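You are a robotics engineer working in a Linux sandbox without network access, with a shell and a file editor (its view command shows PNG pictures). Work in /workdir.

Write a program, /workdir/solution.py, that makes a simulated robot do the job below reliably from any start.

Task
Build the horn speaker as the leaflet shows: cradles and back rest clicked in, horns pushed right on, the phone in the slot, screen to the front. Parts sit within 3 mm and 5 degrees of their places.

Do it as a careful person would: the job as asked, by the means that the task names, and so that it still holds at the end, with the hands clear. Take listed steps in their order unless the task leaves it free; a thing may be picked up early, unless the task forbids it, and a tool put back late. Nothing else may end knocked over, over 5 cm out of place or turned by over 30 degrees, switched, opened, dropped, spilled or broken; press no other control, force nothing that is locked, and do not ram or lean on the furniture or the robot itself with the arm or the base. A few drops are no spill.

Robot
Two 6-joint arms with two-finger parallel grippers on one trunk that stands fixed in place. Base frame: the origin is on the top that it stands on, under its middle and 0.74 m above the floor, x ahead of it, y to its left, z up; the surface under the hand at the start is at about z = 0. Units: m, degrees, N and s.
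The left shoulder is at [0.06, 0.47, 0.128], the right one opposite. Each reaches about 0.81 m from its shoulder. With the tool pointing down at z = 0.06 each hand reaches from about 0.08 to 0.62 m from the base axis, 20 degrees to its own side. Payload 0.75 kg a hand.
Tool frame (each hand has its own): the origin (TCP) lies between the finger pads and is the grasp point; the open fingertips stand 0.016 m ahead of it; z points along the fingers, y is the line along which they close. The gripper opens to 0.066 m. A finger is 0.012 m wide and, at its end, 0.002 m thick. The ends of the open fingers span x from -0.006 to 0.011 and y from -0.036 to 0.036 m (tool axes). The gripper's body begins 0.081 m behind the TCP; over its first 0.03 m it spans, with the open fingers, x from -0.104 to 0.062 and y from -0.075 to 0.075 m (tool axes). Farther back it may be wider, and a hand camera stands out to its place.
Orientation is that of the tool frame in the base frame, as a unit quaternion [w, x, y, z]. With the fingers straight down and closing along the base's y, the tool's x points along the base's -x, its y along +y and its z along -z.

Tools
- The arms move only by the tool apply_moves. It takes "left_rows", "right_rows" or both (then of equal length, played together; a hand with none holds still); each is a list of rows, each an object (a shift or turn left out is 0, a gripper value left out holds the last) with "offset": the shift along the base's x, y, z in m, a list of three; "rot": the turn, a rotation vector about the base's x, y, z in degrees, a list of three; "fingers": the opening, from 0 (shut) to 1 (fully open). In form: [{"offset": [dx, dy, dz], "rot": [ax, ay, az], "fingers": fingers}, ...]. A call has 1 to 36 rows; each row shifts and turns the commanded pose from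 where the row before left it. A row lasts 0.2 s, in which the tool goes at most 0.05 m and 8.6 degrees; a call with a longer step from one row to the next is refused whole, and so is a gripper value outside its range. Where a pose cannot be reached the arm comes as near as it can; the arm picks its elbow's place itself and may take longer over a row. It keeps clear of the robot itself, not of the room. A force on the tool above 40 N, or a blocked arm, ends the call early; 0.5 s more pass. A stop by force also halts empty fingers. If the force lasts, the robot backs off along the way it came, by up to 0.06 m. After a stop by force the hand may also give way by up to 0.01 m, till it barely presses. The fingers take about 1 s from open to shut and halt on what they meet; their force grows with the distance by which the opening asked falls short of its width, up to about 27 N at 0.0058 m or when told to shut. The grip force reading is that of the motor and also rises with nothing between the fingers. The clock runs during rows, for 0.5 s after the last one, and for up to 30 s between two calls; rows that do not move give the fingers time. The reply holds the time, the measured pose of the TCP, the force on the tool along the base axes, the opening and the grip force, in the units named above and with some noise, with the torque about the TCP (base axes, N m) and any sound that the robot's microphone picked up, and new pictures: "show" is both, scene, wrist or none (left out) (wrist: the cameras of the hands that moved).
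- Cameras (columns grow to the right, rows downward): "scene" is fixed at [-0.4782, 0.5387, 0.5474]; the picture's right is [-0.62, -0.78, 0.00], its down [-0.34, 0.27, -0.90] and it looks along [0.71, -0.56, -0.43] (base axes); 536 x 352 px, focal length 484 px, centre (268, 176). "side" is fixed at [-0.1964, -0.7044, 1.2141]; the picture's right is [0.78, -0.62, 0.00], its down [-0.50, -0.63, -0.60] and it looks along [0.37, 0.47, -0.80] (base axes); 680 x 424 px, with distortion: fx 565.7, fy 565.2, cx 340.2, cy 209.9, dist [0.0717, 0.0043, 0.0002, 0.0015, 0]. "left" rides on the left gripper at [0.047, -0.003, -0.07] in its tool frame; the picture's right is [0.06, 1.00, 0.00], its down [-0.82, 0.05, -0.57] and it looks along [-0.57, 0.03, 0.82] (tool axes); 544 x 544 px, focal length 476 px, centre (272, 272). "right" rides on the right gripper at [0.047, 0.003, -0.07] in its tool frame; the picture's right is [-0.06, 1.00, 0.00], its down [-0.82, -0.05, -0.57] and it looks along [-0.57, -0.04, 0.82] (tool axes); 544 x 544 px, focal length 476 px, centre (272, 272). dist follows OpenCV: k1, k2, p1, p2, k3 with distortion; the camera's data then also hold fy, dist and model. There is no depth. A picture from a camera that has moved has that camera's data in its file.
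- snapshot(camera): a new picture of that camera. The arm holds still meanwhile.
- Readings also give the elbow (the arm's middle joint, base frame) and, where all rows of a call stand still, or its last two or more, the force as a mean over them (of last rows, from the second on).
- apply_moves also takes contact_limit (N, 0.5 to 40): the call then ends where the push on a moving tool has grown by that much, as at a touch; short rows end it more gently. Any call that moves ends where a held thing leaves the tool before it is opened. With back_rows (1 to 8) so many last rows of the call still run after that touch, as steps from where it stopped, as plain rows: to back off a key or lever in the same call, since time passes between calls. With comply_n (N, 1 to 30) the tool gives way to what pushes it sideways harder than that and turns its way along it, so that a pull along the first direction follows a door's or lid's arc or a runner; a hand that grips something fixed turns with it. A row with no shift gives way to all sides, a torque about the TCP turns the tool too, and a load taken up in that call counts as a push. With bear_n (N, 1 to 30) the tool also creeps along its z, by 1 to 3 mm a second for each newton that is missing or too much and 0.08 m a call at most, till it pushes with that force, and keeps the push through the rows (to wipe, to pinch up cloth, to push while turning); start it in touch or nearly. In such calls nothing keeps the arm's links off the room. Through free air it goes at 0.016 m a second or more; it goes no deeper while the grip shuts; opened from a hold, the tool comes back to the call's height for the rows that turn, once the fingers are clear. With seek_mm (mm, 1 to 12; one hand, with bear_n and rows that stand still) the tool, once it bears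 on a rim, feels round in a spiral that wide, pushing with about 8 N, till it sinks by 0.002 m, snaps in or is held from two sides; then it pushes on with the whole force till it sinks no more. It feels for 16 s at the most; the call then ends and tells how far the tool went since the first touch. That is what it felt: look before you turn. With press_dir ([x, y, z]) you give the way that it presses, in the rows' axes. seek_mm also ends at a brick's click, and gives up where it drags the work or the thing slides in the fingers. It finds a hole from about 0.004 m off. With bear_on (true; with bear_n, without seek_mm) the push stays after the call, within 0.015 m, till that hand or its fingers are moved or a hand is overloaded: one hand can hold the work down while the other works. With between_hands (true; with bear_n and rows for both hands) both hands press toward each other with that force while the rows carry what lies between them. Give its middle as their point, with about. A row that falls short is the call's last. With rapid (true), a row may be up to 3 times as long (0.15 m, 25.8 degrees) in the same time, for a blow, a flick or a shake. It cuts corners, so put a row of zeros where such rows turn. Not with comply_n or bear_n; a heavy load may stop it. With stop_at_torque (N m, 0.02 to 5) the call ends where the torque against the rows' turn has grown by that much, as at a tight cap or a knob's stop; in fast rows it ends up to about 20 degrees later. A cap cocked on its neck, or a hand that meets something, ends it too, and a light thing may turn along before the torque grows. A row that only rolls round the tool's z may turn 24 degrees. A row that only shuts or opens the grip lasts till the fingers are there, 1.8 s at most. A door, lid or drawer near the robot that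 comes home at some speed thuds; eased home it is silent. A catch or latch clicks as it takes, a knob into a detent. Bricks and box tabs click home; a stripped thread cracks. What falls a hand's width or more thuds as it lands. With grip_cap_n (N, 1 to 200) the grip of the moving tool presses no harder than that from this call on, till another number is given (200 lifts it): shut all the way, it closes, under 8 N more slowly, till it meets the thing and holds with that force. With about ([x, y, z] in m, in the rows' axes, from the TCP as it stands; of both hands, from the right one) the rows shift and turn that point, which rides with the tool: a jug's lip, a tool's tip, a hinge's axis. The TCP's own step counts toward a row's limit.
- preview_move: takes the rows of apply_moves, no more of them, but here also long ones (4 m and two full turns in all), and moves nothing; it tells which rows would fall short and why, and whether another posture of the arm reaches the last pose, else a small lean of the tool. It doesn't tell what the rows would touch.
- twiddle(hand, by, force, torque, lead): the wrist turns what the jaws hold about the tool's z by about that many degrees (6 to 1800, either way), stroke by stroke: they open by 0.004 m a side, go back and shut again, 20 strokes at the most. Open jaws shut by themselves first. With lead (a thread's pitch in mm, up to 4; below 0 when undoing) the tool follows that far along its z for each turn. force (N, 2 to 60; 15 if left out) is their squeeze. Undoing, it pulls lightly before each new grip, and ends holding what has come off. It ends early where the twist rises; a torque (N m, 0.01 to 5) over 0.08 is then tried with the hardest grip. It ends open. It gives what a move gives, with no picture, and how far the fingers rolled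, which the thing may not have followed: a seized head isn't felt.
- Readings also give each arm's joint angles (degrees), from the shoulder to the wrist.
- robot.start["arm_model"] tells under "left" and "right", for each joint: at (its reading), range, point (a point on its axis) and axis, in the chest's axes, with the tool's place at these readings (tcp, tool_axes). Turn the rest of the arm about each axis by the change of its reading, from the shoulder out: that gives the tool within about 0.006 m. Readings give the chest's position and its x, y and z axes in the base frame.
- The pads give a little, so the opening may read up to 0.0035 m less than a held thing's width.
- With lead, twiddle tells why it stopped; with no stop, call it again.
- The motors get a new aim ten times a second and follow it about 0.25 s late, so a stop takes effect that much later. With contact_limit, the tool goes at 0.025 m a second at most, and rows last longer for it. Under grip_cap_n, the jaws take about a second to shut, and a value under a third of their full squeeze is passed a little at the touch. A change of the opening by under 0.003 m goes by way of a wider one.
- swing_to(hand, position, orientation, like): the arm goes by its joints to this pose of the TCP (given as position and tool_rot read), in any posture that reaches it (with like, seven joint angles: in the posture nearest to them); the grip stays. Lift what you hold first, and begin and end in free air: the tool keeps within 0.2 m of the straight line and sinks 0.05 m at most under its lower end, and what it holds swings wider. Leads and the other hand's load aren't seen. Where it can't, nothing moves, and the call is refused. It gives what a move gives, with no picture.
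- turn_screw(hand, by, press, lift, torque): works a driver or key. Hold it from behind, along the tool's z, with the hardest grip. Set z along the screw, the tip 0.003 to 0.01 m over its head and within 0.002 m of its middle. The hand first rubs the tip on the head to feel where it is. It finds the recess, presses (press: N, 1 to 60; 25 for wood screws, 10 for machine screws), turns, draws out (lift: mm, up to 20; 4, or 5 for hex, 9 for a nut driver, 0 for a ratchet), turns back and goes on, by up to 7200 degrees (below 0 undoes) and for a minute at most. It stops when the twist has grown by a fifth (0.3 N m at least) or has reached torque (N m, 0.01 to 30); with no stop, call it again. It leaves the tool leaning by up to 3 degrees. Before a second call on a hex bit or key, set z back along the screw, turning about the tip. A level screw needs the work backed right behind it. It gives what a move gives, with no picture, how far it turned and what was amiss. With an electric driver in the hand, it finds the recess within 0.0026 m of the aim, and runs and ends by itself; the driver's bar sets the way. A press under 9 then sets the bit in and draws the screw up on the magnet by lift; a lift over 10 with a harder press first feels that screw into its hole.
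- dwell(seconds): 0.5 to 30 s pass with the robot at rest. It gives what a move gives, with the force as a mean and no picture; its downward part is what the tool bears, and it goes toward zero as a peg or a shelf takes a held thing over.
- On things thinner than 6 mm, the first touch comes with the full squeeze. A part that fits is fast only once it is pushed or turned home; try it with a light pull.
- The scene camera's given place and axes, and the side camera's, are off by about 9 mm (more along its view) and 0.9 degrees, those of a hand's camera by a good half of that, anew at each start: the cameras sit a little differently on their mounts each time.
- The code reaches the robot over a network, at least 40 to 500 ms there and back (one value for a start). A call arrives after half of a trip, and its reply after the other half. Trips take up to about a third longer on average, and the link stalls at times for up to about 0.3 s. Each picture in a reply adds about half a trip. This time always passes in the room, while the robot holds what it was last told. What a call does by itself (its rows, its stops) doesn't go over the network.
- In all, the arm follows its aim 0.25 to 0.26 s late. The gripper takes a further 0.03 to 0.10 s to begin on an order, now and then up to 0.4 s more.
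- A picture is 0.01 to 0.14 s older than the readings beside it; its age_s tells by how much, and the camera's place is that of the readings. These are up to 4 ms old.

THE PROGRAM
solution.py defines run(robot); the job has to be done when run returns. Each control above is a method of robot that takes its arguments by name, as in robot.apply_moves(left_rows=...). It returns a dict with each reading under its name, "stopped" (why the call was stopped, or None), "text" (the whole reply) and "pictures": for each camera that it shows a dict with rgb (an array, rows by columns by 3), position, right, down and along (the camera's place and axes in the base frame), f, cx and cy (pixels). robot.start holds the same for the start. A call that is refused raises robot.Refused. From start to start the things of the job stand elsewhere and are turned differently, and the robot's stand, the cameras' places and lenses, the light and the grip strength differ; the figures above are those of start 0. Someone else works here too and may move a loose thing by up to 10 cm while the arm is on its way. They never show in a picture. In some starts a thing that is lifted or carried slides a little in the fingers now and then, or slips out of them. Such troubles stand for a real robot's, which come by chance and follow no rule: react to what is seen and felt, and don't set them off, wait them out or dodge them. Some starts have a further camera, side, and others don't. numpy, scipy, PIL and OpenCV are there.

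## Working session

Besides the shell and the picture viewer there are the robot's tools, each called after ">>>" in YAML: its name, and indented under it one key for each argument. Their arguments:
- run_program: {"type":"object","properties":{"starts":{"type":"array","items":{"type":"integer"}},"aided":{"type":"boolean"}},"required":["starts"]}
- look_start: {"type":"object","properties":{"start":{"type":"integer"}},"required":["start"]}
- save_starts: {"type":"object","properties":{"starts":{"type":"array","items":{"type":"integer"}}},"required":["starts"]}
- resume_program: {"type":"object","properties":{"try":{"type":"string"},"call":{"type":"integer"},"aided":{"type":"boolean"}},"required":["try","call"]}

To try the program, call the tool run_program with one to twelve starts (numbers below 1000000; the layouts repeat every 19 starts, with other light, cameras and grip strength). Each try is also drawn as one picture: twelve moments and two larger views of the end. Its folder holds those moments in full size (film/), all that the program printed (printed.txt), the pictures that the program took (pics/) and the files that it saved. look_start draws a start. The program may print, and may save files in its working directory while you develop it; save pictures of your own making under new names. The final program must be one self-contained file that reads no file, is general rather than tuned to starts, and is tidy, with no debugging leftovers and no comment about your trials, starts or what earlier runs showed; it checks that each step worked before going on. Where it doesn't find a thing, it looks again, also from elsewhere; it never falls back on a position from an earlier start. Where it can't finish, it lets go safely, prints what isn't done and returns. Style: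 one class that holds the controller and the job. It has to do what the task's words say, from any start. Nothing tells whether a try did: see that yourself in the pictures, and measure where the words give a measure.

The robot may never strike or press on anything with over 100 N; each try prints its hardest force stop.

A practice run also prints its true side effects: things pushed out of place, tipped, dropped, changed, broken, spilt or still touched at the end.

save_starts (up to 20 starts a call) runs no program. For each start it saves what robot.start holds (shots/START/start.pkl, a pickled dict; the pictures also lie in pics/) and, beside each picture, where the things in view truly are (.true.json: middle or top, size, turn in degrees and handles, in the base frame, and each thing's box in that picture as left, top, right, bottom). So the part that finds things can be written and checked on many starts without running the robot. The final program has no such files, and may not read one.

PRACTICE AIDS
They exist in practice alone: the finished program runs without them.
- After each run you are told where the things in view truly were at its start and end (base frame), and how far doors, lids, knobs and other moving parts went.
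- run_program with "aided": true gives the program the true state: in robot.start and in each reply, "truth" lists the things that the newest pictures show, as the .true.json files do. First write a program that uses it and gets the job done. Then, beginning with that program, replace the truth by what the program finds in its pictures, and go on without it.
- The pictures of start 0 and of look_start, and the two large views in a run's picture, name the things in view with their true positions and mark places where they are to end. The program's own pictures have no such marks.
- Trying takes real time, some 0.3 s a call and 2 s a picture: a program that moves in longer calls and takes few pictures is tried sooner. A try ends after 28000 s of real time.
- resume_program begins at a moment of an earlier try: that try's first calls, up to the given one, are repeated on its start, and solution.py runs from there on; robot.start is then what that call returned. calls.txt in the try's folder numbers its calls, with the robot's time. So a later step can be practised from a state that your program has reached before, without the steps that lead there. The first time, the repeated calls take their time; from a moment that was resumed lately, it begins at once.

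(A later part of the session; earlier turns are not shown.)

>>> run_program:
  starts: [20,26,28,29,30,33,35,36,37,53,51,50]

```text
start 20: the program ran to its end; ended at 933 s after 362 calls; force stops 0; side effects: none; picture: runs/034_start20/film.png
truly, at the start (base frame, m): grey sound duct middle [0.176, 0.205, 0.035], turned 9.0 degrees; orange horn middle [0.171, 0.33, 0.053], turned -90.0 degrees; orange horn middle [0.171, -0.22, 0.053], turned -90.0 degrees; teal phone middle [0.303, -0.01, 0.071], turned -90.0 degrees; notched cradle middle [0.283, -0.135, 0.04], turned -90.0 degrees; notched cradle middle [0.283, -0.19, 0.04], turned -90.0 degrees; padded back rest middle [0.282, 0.089, 0.025], turned -128.0 degrees; speaker leaflet middle [0.447, -0.013, 0.133], turned -89.0 degrees; speaker parts board middle [0.215, 0.055, 0.022], turned -90.0 degrees; slotted speaker base middle [0.18, 0.055, 0.015], turned -90.0 degrees
truly, at the end (base frame, m): grey sound duct middle [0.18, 0.054, 0.069], turned -90.0 degrees; orange horn middle [0.18, 0.146, 0.068], turned -180.0 degrees; orange horn middle [0.181, -0.037, 0.068], turned 0.0 degrees; teal phone middle [0.303, -0.01, 0.071], turned -90.0 degrees; notched cradle middle [0.18, 0.098, 0.043], turned 90.0 degrees; notched cradle middle [0.18, 0.012, 0.043], turned -90.0 degrees; padded back rest middle [0.202, 0.055, 0.076], turned -90.0 degrees; slotted speaker base middle [0.18, 0.055, 0.015], turned -90.0 degrees; speaker parts board middle [0.215, 0.055, 0.022], turned -90.0 degrees; speaker leaflet middle [0.447, -0.013, 0.133], turned -89.0 degrees
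   SHORT 62 : row 21 (row 21: the arm is stretched; short by 0.006 m and 0.0 degrees)
Trying again: the duct isn't where it was.
Trying again: the left hand can't get to where it is needed.
Trying again: the left arm can't reach.
Trying again: the left arm can't reach.
Trying again: the left arm can't reach.
Trying again: the left arm can't reach.
Trying again: the left arm can't reach.
Trying again: the left arm can't reach.
Trying again: the left arm can't reach.
Trying again: the left arm can't reach.
Giving up: the left arm can't reach.
Not done: the phone isn't mounted.

start 26: the program ran to its end; ended at 906 s after 374 calls; force stops 0; side effects: none; picture: runs/034_start26/film.png
truly, at the start (base frame, m): grey sound duct middle [0.157, 0.219, 0.035], turned 23.0 degrees; orange horn middle [0.171, 0.33, 0.053], turned -90.0 degrees; orange horn middle [0.171, -0.22, 0.053], turned -90.0 degrees; teal phone middle [0.303, -0.01, 0.071], turned -90.0 degrees; notched cradle middle [0.283, -0.135, 0.04], turned -90.0 degrees; notched cradle middle [0.283, -0.19, 0.04], turned -90.0 degrees; padded back rest middle [0.293, 0.125, 0.073], turned -90.0 degrees; speaker leaflet middle [0.478, 0.129, 0.133], turned -83.0 degrees; speaker parts board middle [0.215, 0.055, 0.022], turned -90.0 degrees; slotted speaker base middle [0.18, 0.055, 0.015], turned -90.0 degrees
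truly, at the end (base frame, m): grey sound duct middle [0.179, 0.056, 0.069], turned 90.0 degrees; orange horn middle [0.179, 0.147, 0.068], turned 180.0 degrees; orange horn middle [0.18, -0.036, 0.068], turned 0.0 degrees; teal phone middle [0.179, 0.056, 0.112], turned -90.0 degrees; notched cradle middle [0.179, 0.098, 0.043], turned 90.0 degrees; notched cradle middle [0.179, 0.012, 0.043], turned -90.0 degrees; padded back rest middle [0.201, 0.056, 0.076], turned -90.0 degrees; speaker leaflet middle [0.478, 0.129, 0.133], turned -83.0 degrees; slotted speaker base middle [0.179, 0.055, 0.015], turned -90.0 degrees; speaker parts board middle [0.215, 0.055, 0.022], turned -90.0 degrees
   SHORT 38 : row 24 (row 24: the arm is stretched; short by 0.006 m and 0.0 degrees)
Trying again: the duct isn't where it was.
The horn speaker is built.

start 28: the program ran to its end; ended at 524 s after 188 calls; force stops 0; side effects: none; picture: runs/034_start28/film.png
truly, at the start (base frame, m): grey sound duct middle [0.285, 0.236, 0.035], turned 72.0 degrees; orange horn middle [0.17, 0.23, 0.053], turned -90.0 degrees; orange horn middle [0.171, -0.32, 0.053], turned -90.0 degrees; teal phone middle [0.303, -0.11, 0.071], turned -90.0 degrees; notched cradle middle [0.283, -0.235, 0.04], turned -90.0 degrees; notched cradle middle [0.283, -0.29, 0.04], turned -90.0 degrees; padded back rest middle [0.293, 0.025, 0.073], turned -90.0 degrees; speaker leaflet middle [0.482, -0.019, 0.133], turned -88.0 degrees; speaker parts board middle [0.215, -0.045, 0.022], turned -90.0 degrees; slotted speaker base middle [0.18, -0.045, 0.015], turned -90.0 degrees
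truly, at the end (base frame, m): grey sound duct middle [0.181, -0.043, 0.069], turned 90.0 degrees; orange horn middle [0.181, 0.05, 0.067], turned -179.0 degrees; orange horn middle [0.052, -0.261, 0.045], turned 0.0 degrees; teal phone middle [0.303, -0.11, 0.071], turned -90.0 degrees; notched cradle middle [0.18, -0.001, 0.043], turned -90.0 degrees; notched cradle middle [0.18, -0.087, 0.043], turned -90.0 degrees; padded back rest middle [0.292, 0.025, 0.073], turned -90.0 degrees; slotted speaker base middle [0.18, -0.044, 0.015], turned -90.0 degrees; speaker parts board middle [0.215, -0.045, 0.022], turned -90.0 degrees
Trying again: the right horn has slid too far in the fingers.
Trying again: the right arm finds no free way.
Trying again: the right arm finds no free way.
Trying again: the right arm finds no free way.
Trying again: the right arm finds no free way.
Trying again: the right arm finds no free way.
Trying again: the right arm finds no free way.
Trying again: the right arm finds no free way.
Trying again: the right arm finds no free way.
Giving up: the right arm finds no free way.
Not done: the right horn isn't mounted; the back rest isn't mounted; the phone isn't mounted; the duct isn't quite in its place; a tab isn't clicked in.

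start 29: the program ran to its end; ended at 1198 s after 444 calls; force stops 0; side effects: none; picture: runs/034_start29/film.png
truly, at the start (base frame, m): grey sound duct middle [0.297, 0.223, 0.035], turned 100.0 degrees; orange horn middle [0.171, 0.23, 0.053], turned -90.0 degrees; orange horn middle [0.171, -0.32, 0.053], turned -90.0 degrees; teal phone middle [0.303, -0.11, 0.071], turned -90.0 degrees; notched cradle middle [0.283, -0.235, 0.04], turned -90.0 degrees; notched cradle middle [0.283, -0.29, 0.04], turned -90.0 degrees; padded back rest middle [0.293, 0.025, 0.073], turned -90.0 degrees; speaker leaflet middle [0.468, 0.029, 0.133], turned -84.0 degrees; speaker parts board middle [0.215, -0.045, 0.022], turned -90.0 degrees; slotted speaker base middle [0.18, -0.045, 0.015], turned -90.0 degrees
truly, at the end (base frame, m): grey sound duct middle [0.18, -0.046, 0.069], turned 90.0 degrees; orange horn middle [0.181, 0.045, 0.068], turned -180.0 degrees; orange horn middle [0.179, -0.138, 0.068], turned 0.0 degrees; teal phone middle [0.179, -0.046, 0.112], turned -91.0 degrees; notched cradle middle [0.18, -0.003, 0.043], turned -90.0 degrees; notched cradle middle [0.18, -0.089, 0.043], turned -90.0 degrees; padded back rest middle [0.202, -0.046, 0.076], turned -90.0 degrees; slotted speaker base middle [0.18, -0.046, 0.015], turned -90.0 degrees; speaker parts board middle [0.215, -0.046, 0.022], turned -90.0 degrees; speaker leaflet middle [0.468, 0.029, 0.133], turned -84.0 degrees
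Trying again: the back rest has slid too far in the fingers.
Trying again: the left arm finds no free way.
Trying again: the left arm finds no free way.
Trying again: the back rest had to be laid aside first.
   STOP 317 stopped in row 10 (left hand): the held thing left the tool; the commanded pose is now the measured 
   HEARD 317 thud
Trying again: the back rest slipped out of the fingers.
Trying again: the back rest didn't go into its place.
The horn speaker is built.

start 30: the program ran to its end; ended at 2608 s after 751 calls; force stops 0; side effects: none; picture: runs/034_start30/film.png
truly, at the start (base frame, m): grey sound duct middle [0.367, 0.221, 0.031], turned -11.0 degrees; orange horn middle [0.171, 0.23, 0.053], turned -90.0 degrees; orange horn middle [0.171, -0.32, 0.053], turned -90.0 degrees; teal phone middle [0.303, -0.11, 0.071], turned -90.0 degrees; notched cradle middle [0.283, -0.235, 0.04], turned -90.0 degrees; notched cradle middle [0.283, -0.29, 0.04], turned -90.0 degrees; padded back rest middle [0.293, 0.025, 0.073], turned -90.0 degrees; speaker leaflet middle [0.477, -0.053, 0.133], turned -93.0 degrees; speaker parts board middle [0.215, -0.045, 0.022], turned -90.0 degrees; slotted speaker base middle [0.18, -0.045, 0.015], turned -90.0 degrees
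truly, at the end (base frame, m): grey sound duct middle [0.18, -0.014, 0.059], turned -90.0 degrees; orange horn middle [0.181, 0.1, 0.05], turned 179.0 degrees; orange horn middle [0.18, -0.138, 0.049], turned 0.0 degrees; teal phone middle [0.303, -0.109, 0.071], turned -90.0 degrees; notched cradle middle [0.181, 0.027, 0.024], turned 80.0 degrees; notched cradle middle [0.18, -0.086, 0.044], turned -90.0 degrees; padded back rest middle [0.293, 0.026, 0.073], turned -90.0 degrees; speaker parts board middle [0.215, -0.044, 0.022], turned -90.0 degrees; slotted speaker base middle [0.18, -0.044, 0.015], turned -90.0 degrees; speaker leaflet middle [0.477, -0.053, 0.133], turned -93.0 degrees
Trying again: the left horn didn't go into its place.
Trying again: the right horn doesn't sit in its place.
Trying again: the right horn is nowhere to be seen.
Trying again: the right horn is nowhere to be seen.
Trying again: the right horn is nowhere to be seen.
Trying again: the right horn is nowhere to be seen.
Trying again: the right horn is nowhere to be seen.
Trying again: the right horn is nowhere to be seen.
Trying again: the right horn is nowhere to be seen.
Trying again: the right horn is nowhere to be seen.
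Giving up: the right horn is nowhere to be seen.
Not done: the right horn isn't mounted; the back rest isn't mounted; the phone isn't mounted; a tab isn't clicked in.

start 33: the program ran to its end; ended at 1108 s after 412 calls; force stops 0; side effects: none; picture: runs/034_start33/film.png
truly, at the start (base frame, m): grey sound duct middle [0.351, 0.354, 0.031], turned 140.0 degrees; orange horn middle [0.171, 0.33, 0.053], turned -90.0 degrees; orange horn middle [0.171, -0.22, 0.053], turned -90.0 degrees; teal phone middle [0.303, -0.01, 0.071], turned -90.0 degrees; notched cradle middle [0.283, -0.135, 0.04], turned -90.0 degrees; notched cradle middle [0.283, -0.19, 0.04], turned -90.0 degrees; padded back rest middle [0.293, 0.125, 0.073], turned -90.0 degrees; speaker parts board middle [0.215, 0.055, 0.022], turned -90.0 degrees; slotted speaker base middle [0.18, 0.055, 0.015], turned -90.0 degrees; speaker leaflet middle [0.475, -0.016, 0.133], turned -87.0 degrees
truly, at the end (base frame, m): grey sound duct middle [0.18, 0.056, 0.069], turned 90.0 degrees; orange horn middle [0.181, 0.148, 0.068], turned 180.0 degrees; orange horn middle [0.18, -0.035, 0.068], turned 0.0 degrees; teal phone middle [0.18, 0.057, 0.112], turned -90.0 degrees; notched cradle middle [0.18, 0.1, 0.043], turned 90.0 degrees; notched cradle middle [0.18, 0.014, 0.043], turned -90.0 degrees; padded back rest middle [0.202, 0.057, 0.076], turned -91.0 degrees; slotted speaker base middle [0.18, 0.057, 0.015], turned -90.0 degrees; speaker parts board middle [0.215, 0.056, 0.022], turned -90.0 degrees
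The horn speaker is built.

start 35: the program ran to its end; ended at 1023 s after 424 calls; force stops 0; side effects: none; picture: runs/034_start35/film.png
truly, at the start (base frame, m): grey sound duct middle [0.321, 0.359, 0.035], turned -43.0 degrees; orange horn middle [0.171, 0.33, 0.053], turned -90.0 degrees; orange horn middle [0.171, -0.22, 0.053], turned -90.0 degrees; teal phone middle [0.303, -0.01, 0.071], turned -90.0 degrees; notched cradle middle [0.283, -0.135, 0.04], turned -90.0 degrees; notched cradle middle [0.283, -0.19, 0.04], turned -90.0 degrees; padded back rest middle [0.312, 0.117, 0.034], turned 93.0 degrees; speaker leaflet middle [0.481, 0.042, 0.133], turned -96.0 degrees; speaker parts board middle [0.215, 0.055, 0.022], turned -90.0 degrees; slotted speaker base middle [0.18, 0.055, 0.015], turned -90.0 degrees
truly, at the end (base frame, m): grey sound duct middle [0.18, 0.055, 0.069], turned -90.0 degrees; orange horn middle [0.18, 0.147, 0.068], turned 180.0 degrees; orange horn middle [0.18, -0.036, 0.068], turned 0.0 degrees; teal phone middle [0.18, 0.055, 0.112], turned -90.0 degrees; notched cradle middle [0.18, 0.098, 0.043], turned 90.0 degrees; notched cradle middle [0.18, 0.012, 0.043], turned -90.0 degrees; padded back rest middle [0.202, 0.055, 0.076], turned -91.0 degrees; slotted speaker base middle [0.18, 0.055, 0.015], turned -90.0 degrees; speaker parts board middle [0.215, 0.055, 0.022], turned -90.0 degrees; speaker leaflet middle [0.481, 0.042, 0.133], turned -96.0 degrees
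   SHORT 37 : row 20 (row 20: the arm is stretched; short by 0.006 m and 0.0 degrees)
The horn speaker is built.

start 36: the program ran to its end; ended at 967 s after 364 calls; force stops 0; side effects: none; picture: runs/034_start36/film.png
truly, at the start (base frame, m): grey sound duct middle [0.341, 0.266, 0.033], turned -88.0 degrees; orange horn middle [0.171, 0.23, 0.053], turned -90.0 degrees; orange horn middle [0.171, -0.32, 0.053], turned -90.0 degrees; teal phone middle [0.303, -0.11, 0.071], turned -90.0 degrees; notched cradle middle [0.283, -0.235, 0.04], turned -90.0 degrees; notched cradle middle [0.283, -0.29, 0.04], turned -90.0 degrees; padded back rest middle [0.293, 0.025, 0.073], turned -90.0 degrees; speaker leaflet middle [0.464, -0.112, 0.133], turned -89.0 degrees; speaker parts board middle [0.215, -0.045, 0.022], turned -90.0 degrees; slotted speaker base middle [0.18, -0.045, 0.015], turned -90.0 degrees
truly, at the end (base frame, m): grey sound duct middle [0.181, -0.046, 0.069], turned -90.0 degrees; orange horn middle [0.18, 0.046, 0.068], turned -180.0 degrees; orange horn middle [0.181, -0.137, 0.068], turned 0.0 degrees; teal phone middle [0.18, -0.047, 0.112], turned -90.0 degrees; notched cradle middle [0.18, -0.002, 0.043], turned -90.0 degrees; notched cradle middle [0.18, -0.088, 0.043], turned -90.0 degrees; padded back rest middle [0.202, -0.045, 0.076], turned -90.0 degrees; speaker leaflet middle [0.464, -0.112, 0.133], turned -89.0 degrees; slotted speaker base middle [0.18, -0.045, 0.015], turned -90.0 degrees; speaker parts board middle [0.215, -0.045, 0.022], turned -90.0 degrees
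Trying again: the right horn isn't where it was.
The horn speaker is built.

start 37: the program ran to its end; ended at 1174 s after 479 calls; force stops 0; side effects: none; picture: runs/034_start37/film.png
truly, at the start (base frame, m): grey sound duct middle [0.242, 0.208, 0.035], turned -16.0 degrees; orange horn middle [0.171, 0.33, 0.053], turned -90.0 degrees; orange horn middle [0.171, -0.22, 0.053], turned -90.0 degrees; teal phone middle [0.303, -0.01, 0.071], turned -90.0 degrees; notched cradle middle [0.283, -0.135, 0.04], turned -90.0 degrees; notched cradle middle [0.283, -0.19, 0.04], turned -90.0 degrees; padded back rest middle [0.284, 0.077, 0.02], turned 57.0 degrees; speaker leaflet middle [0.462, -0.004, 0.133], turned -93.0 degrees; speaker parts board middle [0.215, 0.055, 0.022], turned -90.0 degrees; slotted speaker base middle [0.18, 0.055, 0.015], turned -90.0 degrees
truly, at the end (base frame, m): grey sound duct middle [0.181, 0.055, 0.069], turned -90.0 degrees; orange horn middle [0.181, 0.147, 0.068], turned 180.0 degrees; orange horn middle [0.18, -0.035, 0.068], turned 0.0 degrees; teal phone middle [0.18, 0.054, 0.112], turned -90.0 degrees; notched cradle middle [0.18, 0.099, 0.043], turned 90.0 degrees; notched cradle middle [0.18, 0.013, 0.043], turned -90.0 degrees; padded back rest middle [0.202, 0.056, 0.076], turned -90.0 degrees; slotted speaker base middle [0.18, 0.056, 0.015], turned -90.0 degrees; speaker parts board middle [0.215, 0.055, 0.022], turned -90.0 degrees
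   SHORT 39 : row 2 (row 2: the arm is stretched; short by 0.004 m and 0.0 degrees)
   STOP 137 stopped in row 16 (left hand): the held thing left the tool; the commanded pose is now the measured 
Trying again: the left horn slipped out of the fingers.
   STOP 348 stopped in row 19 (left hand): the held thing left the tool; the commanded pose is now the measured 
Trying again: the phone slipped out of the fingers.
   SHORT 378 : row 32 (row 32: the arm is stretched; short by 0.013 m and 0.0 degrees)
The horn speaker is built.

start 53: the program ran to its end; ended at 1061 s after 432 calls; force stops 0; side effects: none; picture: runs/034_start53/film.png
truly, at the start (base frame, m): grey sound duct middle [0.235, 0.166, 0.035], turned 14.0 degrees; orange horn middle [0.17, 0.28, 0.053], turned -90.0 degrees; orange horn middle [0.171, -0.27, 0.053], turned -90.0 degrees; teal phone middle [0.303, -0.06, 0.071], turned -90.0 degrees; notched cradle middle [0.283, -0.185, 0.04], turned -90.0 degrees; notched cradle middle [0.283, -0.24, 0.04], turned -90.0 degrees; padded back rest middle [0.304, 0.069, 0.033], turned -172.0 degrees; speaker leaflet middle [0.476, -0.017, 0.133], turned -93.0 degrees; speaker parts board middle [0.215, 0.005, 0.022], turned -90.0 degrees; slotted speaker base middle [0.18, 0.005, 0.015], turned -90.0 degrees
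truly, at the end (base frame, m): grey sound duct middle [0.18, 0.005, 0.069], turned -90.0 degrees; orange horn middle [0.18, 0.096, 0.068], turned 180.0 degrees; orange horn middle [0.18, -0.085, 0.068], turned 0.0 degrees; teal phone middle [0.18, 0.004, 0.112], turned -90.0 degrees; notched cradle middle [0.18, 0.049, 0.043], turned -90.0 degrees; notched cradle middle [0.18, -0.037, 0.043], turned -90.0 degrees; padded back rest middle [0.202, 0.005, 0.076], turned -89.0 degrees; slotted speaker base middle [0.18, 0.006, 0.015], turned -90.0 degrees; speaker parts board middle [0.215, 0.006, 0.022], turned -90.0 degrees
   STOP 170 stopped in row 11 (right hand): the held thing left the tool; the commanded pose is now the measured
Trying again: the right horn slipped out of the fingers.
The horn speaker is built.

start 51: the program ran to its end; ended at 1225 s after 465 calls; force stops 0; side effects: none; picture: runs/034_start51/film.png
truly, at the start (base frame, m): grey sound duct middle [0.283, 0.315, 0.035], turned -72.0 degrees; orange horn middle [0.171, 0.33, 0.053], turned -90.0 degrees; orange horn middle [0.171, -0.22, 0.053], turned -90.0 degrees; teal phone middle [0.303, -0.01, 0.071], turned -90.0 degrees; notched cradle middle [0.283, -0.135, 0.04], turned -90.0 degrees; notched cradle middle [0.283, -0.19, 0.04], turned -90.0 degrees; padded back rest middle [0.276, 0.017, 0.019], turned -4.0 degrees; speaker parts board middle [0.215, 0.055, 0.022], turned -90.0 degrees; slotted speaker base middle [0.18, 0.055, 0.015], turned -90.0 degrees; speaker leaflet middle [0.459, -0.04, 0.133], turned -86.0 degrees
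truly, at the end (base frame, m): grey sound duct middle [0.181, 0.055, 0.069], turned -90.0 degrees; orange horn middle [0.181, 0.147, 0.068], turned 180.0 degrees; orange horn middle [0.181, -0.035, 0.068], turned 0.0 degrees; teal phone middle [0.18, 0.054, 0.112], turned -90.0 degrees; notched cradle middle [0.18, 0.099, 0.043], turned 90.0 degrees; notched cradle middle [0.18, 0.013, 0.043], turned -90.0 degrees; padded back rest middle [0.202, 0.056, 0.076], turned -90.0 degrees; slotted speaker base middle [0.18, 0.056, 0.015], turned -90.0 degrees; speaker parts board middle [0.215, 0.055, 0.022], turned -90.0 degrees; speaker leaflet middle [0.459, -0.04, 0.133], turned -86.0 degrees
   SHORT 64 : row 3 (row 3: the arm is stretched; short by 0.006 m and 0.0 degrees)
Trying again: the left horn isn't where it was.
The horn speaker is built.

start 50: the program ran to its end; ended at 903 s after 352 calls; force stops 0; side effects: none; picture: runs/034_start50/film.png
truly, at the start (base frame, m): grey sound duct middle [0.293, 0.3, 0.035], turned -90.0 degrees; orange horn middle [0.171, 0.33, 0.053], turned -90.0 degrees; orange horn middle [0.171, -0.22, 0.053], turned -90.0 degrees; teal phone middle [0.303, -0.01, 0.071], turned -90.0 degrees; notched cradle middle [0.283, -0.135, 0.04], turned -90.0 degrees; notched cradle middle [0.283, -0.19, 0.04], turned -90.0 degrees; padded back rest middle [0.309, 0.088, 0.072], turned 94.0 degrees; speaker leaflet middle [0.484, 0.034, 0.133], turned -81.0 degrees; speaker parts board middle [0.215, 0.055, 0.022], turned -90.0 degrees; slotted speaker base middle [0.18, 0.055, 0.015], turned -90.0 degrees
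truly, at the end (base frame, m): grey sound duct middle [0.18, 0.055, 0.069], turned -91.0 degrees; orange horn middle [0.181, 0.147, 0.068], turned 180.0 degrees; orange horn middle [0.179, -0.036, 0.068], turned 0.0 degrees; teal phone middle [0.18, 0.056, 0.112], turned -91.0 degrees; notched cradle middle [0.18, 0.099, 0.043], turned 90.0 degrees; notched cradle middle [0.18, 0.013, 0.043], turned -90.0 degrees; padded back rest middle [0.202, 0.056, 0.076], turned -90.0 degrees; slotted speaker base middle [0.18, 0.056, 0.015], turned -90.0 degrees; speaker parts board middle [0.215, 0.055, 0.022], turned -90.0 degrees; speaker leaflet middle [0.484, 0.034, 0.133], turned -81.0 degrees
Trying again: the back rest isn't where it was.
The horn speaker is built.
```

```bash
cd /workdir
echo "--- 20"; sed -n '/phone call/,$p' runs/034_start20/notes.txt | cut -c1-190 | head -24; echo "--- 28"; sed -n '/left_horn call/,$p' runs/034_start28/notes.txt | cut -c1-190 | head -42
```

```text
--- 20
   ==== checkpoint 10_phone call 355 t 906
   phone left left cost 0.2 0.1 [ 0.  0. 98.] [ 0. -0. -1.] 28.0 [ 0.  0. 98.] [ 0. -0. -1.] 28.0
   pick 0.87 52 [-1.89 -2.62 -0.84 -1.32  0.88 -0.16]
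Trying again: the left hand can't get to where it is needed.
Trying again: the left arm can't reach.
Trying again: the left arm can't reach.
Trying again: the left arm can't reach.
Trying again: the left arm can't reach.
Trying again: the left arm can't reach.
Trying again: the left arm can't reach.
Trying again: the left arm can't reach.
Trying again: the left arm can't reach.
Giving up: the left arm can't reach.
   ==== checkpoint 11_end call 361 t 926
Not done: the phone isn't mounted.
--- 28
   ==== checkpoint 04_left_horn call 127 t 344
   left horn left left cost 0.3 1.2 [26.  0.  0.] [ 0.  0. -1.] 66.0 [26.  0.  0.] [ 0.  0. -1.] 66.0
   pick 1.00 76 [ 0.21  0.28  0.09 -0.02 -0.13  0.  ]
   present 0.74 200 [ 0.72  0.17 -0.93 -0.49 -0.51  0.36] [0.88 0.92]
   before [ 1.21 41.62 -0.89  0.41  0.11  0.08]
   before [ 0.45 38.43 -1.88  0.    0.18  0.09]
   before [ 0.03 35.01 -1.25  0.33  0.36  0.06]
   before [ 0.37 33.31  1.49 -0.39 -0.05  0.06]
   seen 0.76
   on 27.75 [ 0.12 28.47 -0.04  0.47 -0.21 -0.1 ] [-0.52 -1.   69.3 ] [-0.78  3.19  0.54] 0
   seen 0.80
   on 19.75 [-0.31 20.85 -0.03  0.18 -0.11 -0.08] [-0.36 -2.02 69.22] [-0.66  2.81 -0.22] 1
   seen 0.76
   on 9 [-0.23 12.18  0.13  0.51  0.07 -0.2 ] [-0.39 -3.4  69.24] [-0.55  3.11 -0.12] 0
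   seen 0.76
   on 0.5 [ 0.66  3.65 -0.43  0.31  0.   -0.23] [-0.37 -3.28 69.33] [-0.88  3.63  0.16] 0
   result 0.94 [ 0.59  0.07 -0.76 -0.68 -0.11 -0.03] t 426 clicks 1
   ==== checkpoint 05_right_horn call 167 t 426
   right horn right right cost 0.2 1.4 [26.  0.  0.] [ 0.  0. -1.] 66.0 [26.  0.  0.] [ 0.  0. -1.] 66.0
   pick 1.00 75 [-0.08 -0.03  0.36 -0.02 -0.15  0.09]
   present 0.60 260 [-37.6   -0.69  41.14   0.39 -96.92  -0.95] [0.89 0.93]
Trying again: the right horn has slid too far in the fingers.
   ==== checkpoint 06_right_horn call 180 t 463
   right horn right left cost 0.0 2.1 [41.35  0.16  7.28] [-0.99  0.01  0.12] 0 [26.  0.  0.] [-0.17  0.98  0.  ] 66.0
Trying again: the right arm finds no free way.
   ==== checkpoint 07_right_horn call 181 t 475
   right horn right left cost 0.0 5.0 [41.35  0.16  7.28] [-0.99  0.01  0.12] 0 [26. -0.  0.] [-0.17 -0.98  0.  ] 66.0
Trying again: the right arm finds no free way.
   ==== checkpoint 08_right_horn call 181 t 475
   right horn right left cost 0.0 5.1 [41.35  0.16  7.28] [-0.99  0.01  0.12] 0 [26.  0.  0.] [-0.17  0.98  0.  ] 66.0
Trying again: the right arm finds no free way.
   ==== checkpoint 09_right_horn call 181 t 475
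   right horn right left cost 0.0 8.0 [41.35  0.16  7.28] [-0.99  0.01  0.12] 0 [26. -0.  0.] [-0.17 -0.98  0.  ] 66.0
Trying again: the right arm finds no free way.
   ==== checkpoint 10_right_horn call 181 t 475
   right horn right left cost 0.0 8.1 [41.35  0.16  7.28] [-0.99  0.01  0.12] 0 [26.  0.  0.] [-0.17  0.98  0.  ] 66.0
Trying again: the right arm finds no free way.
   ==== checkpoint 11_right_horn call 181 t 475
   right horn right left cost 0.0 11.0 [41.35  0.16  7.28] [-0.99  0.01  0.12] 0 [26. -0.  0.] [-0.17 -0.98  0.  ] 66.0
Trying again: the right arm finds no free way.
   ==== checkpoint 12_right_horn call 181 t 475
   right horn right left cost 0.0 11.1 [41.35  0.16  7.28] [-0.99  0.01  0.12] 0 [26.  0.  0.] [-0.17 -0.98  0.  ] 66.0
```

```bash
cd /workdir && sed -n '/duct call/,$p' runs/034_start30/notes.txt | cut -c1-190 | head -75
```

```text
   ==== checkpoint 03_duct call 92 t 247
   duct left left cost 0.2 0.1 [ 0. -0. -2.] [ 0. -0. -1.] 64.0 [ 0. -0. -2.] [ 0. -0. -1.] 64.0
   pick 0.92 275 [ 0.3   0.44 -0.2  -0.13 -0.29 -0.06]
   present 0.85 1221 [ 0.36 -0.19 -0.69  0.41  0.22 -0.27] [0.81 0.84 0.93]
   above [ 1.39  2.07 32.09  0.12 -0.16 -0.09]
   slide [ 1.4   0.27 29.09 -0.36 -0.16 -0.05] [-0.62 -1.93  7.9 ] False 2
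   slide [ 1.41 -0.25 28.41 -0.52 -0.31 -0.04] [-0.06 -1.   11.8 ] False 2
   seen 0.86
   glance [ 1.13 -0.53 25.19  5.79 -1.45 -0.18]
   feel [-0.3   2.37 24.06  7.09 -0.95 -0.09] [0.17 1.72 0.39] 0
   slide [-0.07  1.86 24.32  6.28 -1.11 -0.03] [ 1.24 -3.35  4.2 ] True 1
   seen 0.85
   glance [-0.05  1.5  25.01  6.82 -0.99 -0.06]
   feel [-0.37 -0.01 15.19  6.09 -0.75  0.05] [ 0.75 -3.28  0.08] 0
   slide [-1.27 -1.    1.24  0.91 -0.07  0.08] [ 2.55 -3.7   3.  ] False 0
   slide [-1.24 -0.37  0.32 -0.23  0.05  0.08] [ 0.24 -3.59  2.8 ] False 0
   seen 0.82
   glance [-0.78 -0.31  0.36 -0.23  0.02  0.12]
   result 0.86 [ 0.1  -1.39  0.12 -0.02 -0.16  0.05] t 346 clicks 1
   ==== checkpoint 04_left_horn call 133 t 346
   left horn left left cost 0.3 1.2 [26.  0.  0.] [ 0.  0. -1.] 66.0 [26.  0.  0.] [ 0.  0. -1.] 66.0
   pick 1.00 79 [ 0.24  0.51  0.15  0.05 -0.1  -0.15]
   present 0.68 187 [ 1.11  0.04 -0.45 -0.06 -0.11  0.43] [0.96 0.89]
   before [ 1.25 40.14 -0.58  0.31  0.29 -0.29]
   before [-0.34 34.35 -1.01  0.25  0.11  0.17]
   before [-0.78 34.74  2.37 -0.57  0.08 -0.22]
   before [-1.19 35.34 -2.41  0.24  0.26  0.03]
   seen 0.78
   on 27.75 [ 0.21 32.25 -1.91  0.56 -0.04  0.2 ] [ 0.14 -4.94 69.64] [-1.22  4.02 -0.39] 1
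Trying again: the left horn didn't go into its place.
   ==== checkpoint 05_left_horn call 158 t 399
   left horn left left cost 0.0 3.9 [27.33 -0.06 -0.67] [ 0.01 -0.   -1.  ] 0 [27.33 -0.06 -0.67] [ 0.01 -0.   -1.  ] 66.0
   present 0.72 213 [ 0.26  0.05  0.05 -0.18 -0.23 -0.02] [0.92 0.92]
   before [-1.2  41.15 -2.37  0.03 -0.07 -0.01]
   before [-0.71 37.22 -0.99  0.26  0.03 -0.05]
   before [ 0.15 34.79 -1.53  0.1   0.03  0.11]
   before [ 0.36 33.03  1.3  -0.15 -0.05 -0.07]
   seen 0.79
   on 27.75 [-0.7  24.75 -0.11  0.75  0.04  0.59] [ 0.06 -1.46 69.81] [-0.67  3.15  1.37] 0
   seen 0.81
   on 19.75 [ 0.43 18.52 -0.36  0.41 -0.08  0.33] [-0.04 -2.51 69.8 ] [-0.56  3.51  1.04] 0
   seen 0.79
   on 9 [-0.42  7.77  0.13  0.81 -0.24 -0.  ] [-0.08 -3.34 69.82] [-0.45  3.11  0.43] 0
   seen 0.83
   on 0.5 [-0.42  0.01  0.5   0.09 -0.09 -0.07] [ 0.03 -3.94 69.26] [-0.78  5.4   2.48] 0
   result 0.98 [-0.81  1.02 -1.73 -3.3   0.01  0.11] t 440 clicks 1
   ==== checkpoint 06_right_horn call 185 t 440
   right horn right right cost 0.5 1.3 [26.  0.  0.] [ 0.17  0.   -0.98] 66.0 [26.  0.  0.] [ 0.17  0.   -0.98] 66.0
   pick 1.00 94 [-0.11  0.02  0.28  0.18 -0.12 -0.08]
   present 0.78 243 [-1.42  0.1  -1.13  0.32 -0.94  0.02] [0.94 0.79]
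   before [ -0.71 -42.68  -0.7   -0.2    0.15  -0.1 ]
   before [  0.75 -35.55   0.    -0.02  -0.04  -0.13]
   before [ -0.98 -34.4   -0.48   0.24   0.22  -0.34]
   seen 0.87
   on 27.75 [  0.31 -29.63  -0.63  -1.22  -0.13  -0.07] [-0.04 -1.64 70.12] [-0.41 -1.93 -0.79] 0
   seen 0.80
   on 19.75 [  0.05 -25.58  -2.74   1.14  -0.05  -0.14] [-0.49  0.86 71.06] [-0.58 -4.42  1.  ] 0
   seen 0.83
   on 9 [  0.83 -14.41  -4.23   0.99  -0.29   0.42] [-0.49  0.86 71.06] [-0.14 -3.47  0.33] 0
   seen 0.75
   on 0.5 [-0.39 -0.76 -2.3   1.44 -0.15  0.6 ] [-0.49  0.86 71.06] [-0.14 -2.33 -0.8 ] 0
   result 0.44 [-0.52  0.7   1.48  0.43 -0.19  0.71] t 510 clicks 0
Trying again: the right horn doesn't sit in its place.
   ==== checkpoint 07_right_horn call 220 t 510
   hunt right horn [ -13.86 -104.16   54.88] [-0.06  1.    0.06] 0.18 2.05 198
   hunt right horn [  -5.84 -106.91   42.09] [-0.11  0.14  0.98] 0.12 4.15 284
   hunt right horn [ -2.2  -95.98  59.96] [ 0.26  0.95 -0.17] 0.12 4.63 208
   hunt right horn [   3.2  -114.9    46.48] [0.04 1.   0.05] 0.11 4.29 261
   hunt right horn [  2.88 -94.93  40.29] [-0.35 -0.02  0.93] 0.10 3.83 126
   hunt right horn [  0.91 157.82  49.09] [-0.16  0.99  0.03] 0.13 2.36 166
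   hunt right horn [ -2.79 132.96  60.28] [ 0.42 -0.9   0.07] 0.18 3.20 182
Trying again: the right horn is nowhere to be seen.
   ==== checkpoint 08_right_horn call 279 t 750
   hunt right horn [  2.72 -92.68  42.54] [-0.35  0.94  0.02] 0.12 2.37 101
   hunt right horn [   5.04 -101.61   65.26] [0.25 0.96 0.11] 0.16 3.64 275
```

```bash
cd /workdir; wc -l src/*.py
```

```text
   332 src/a_geometry.py
   254 src/b_vision.py
    59 src/c_arm.py
   306 src/d_control.py
   293 src/e_seeing.py
   132 src/f_finding.py
   401 src/g_handling.py
   257 src/h_job.py
  2034 total
```

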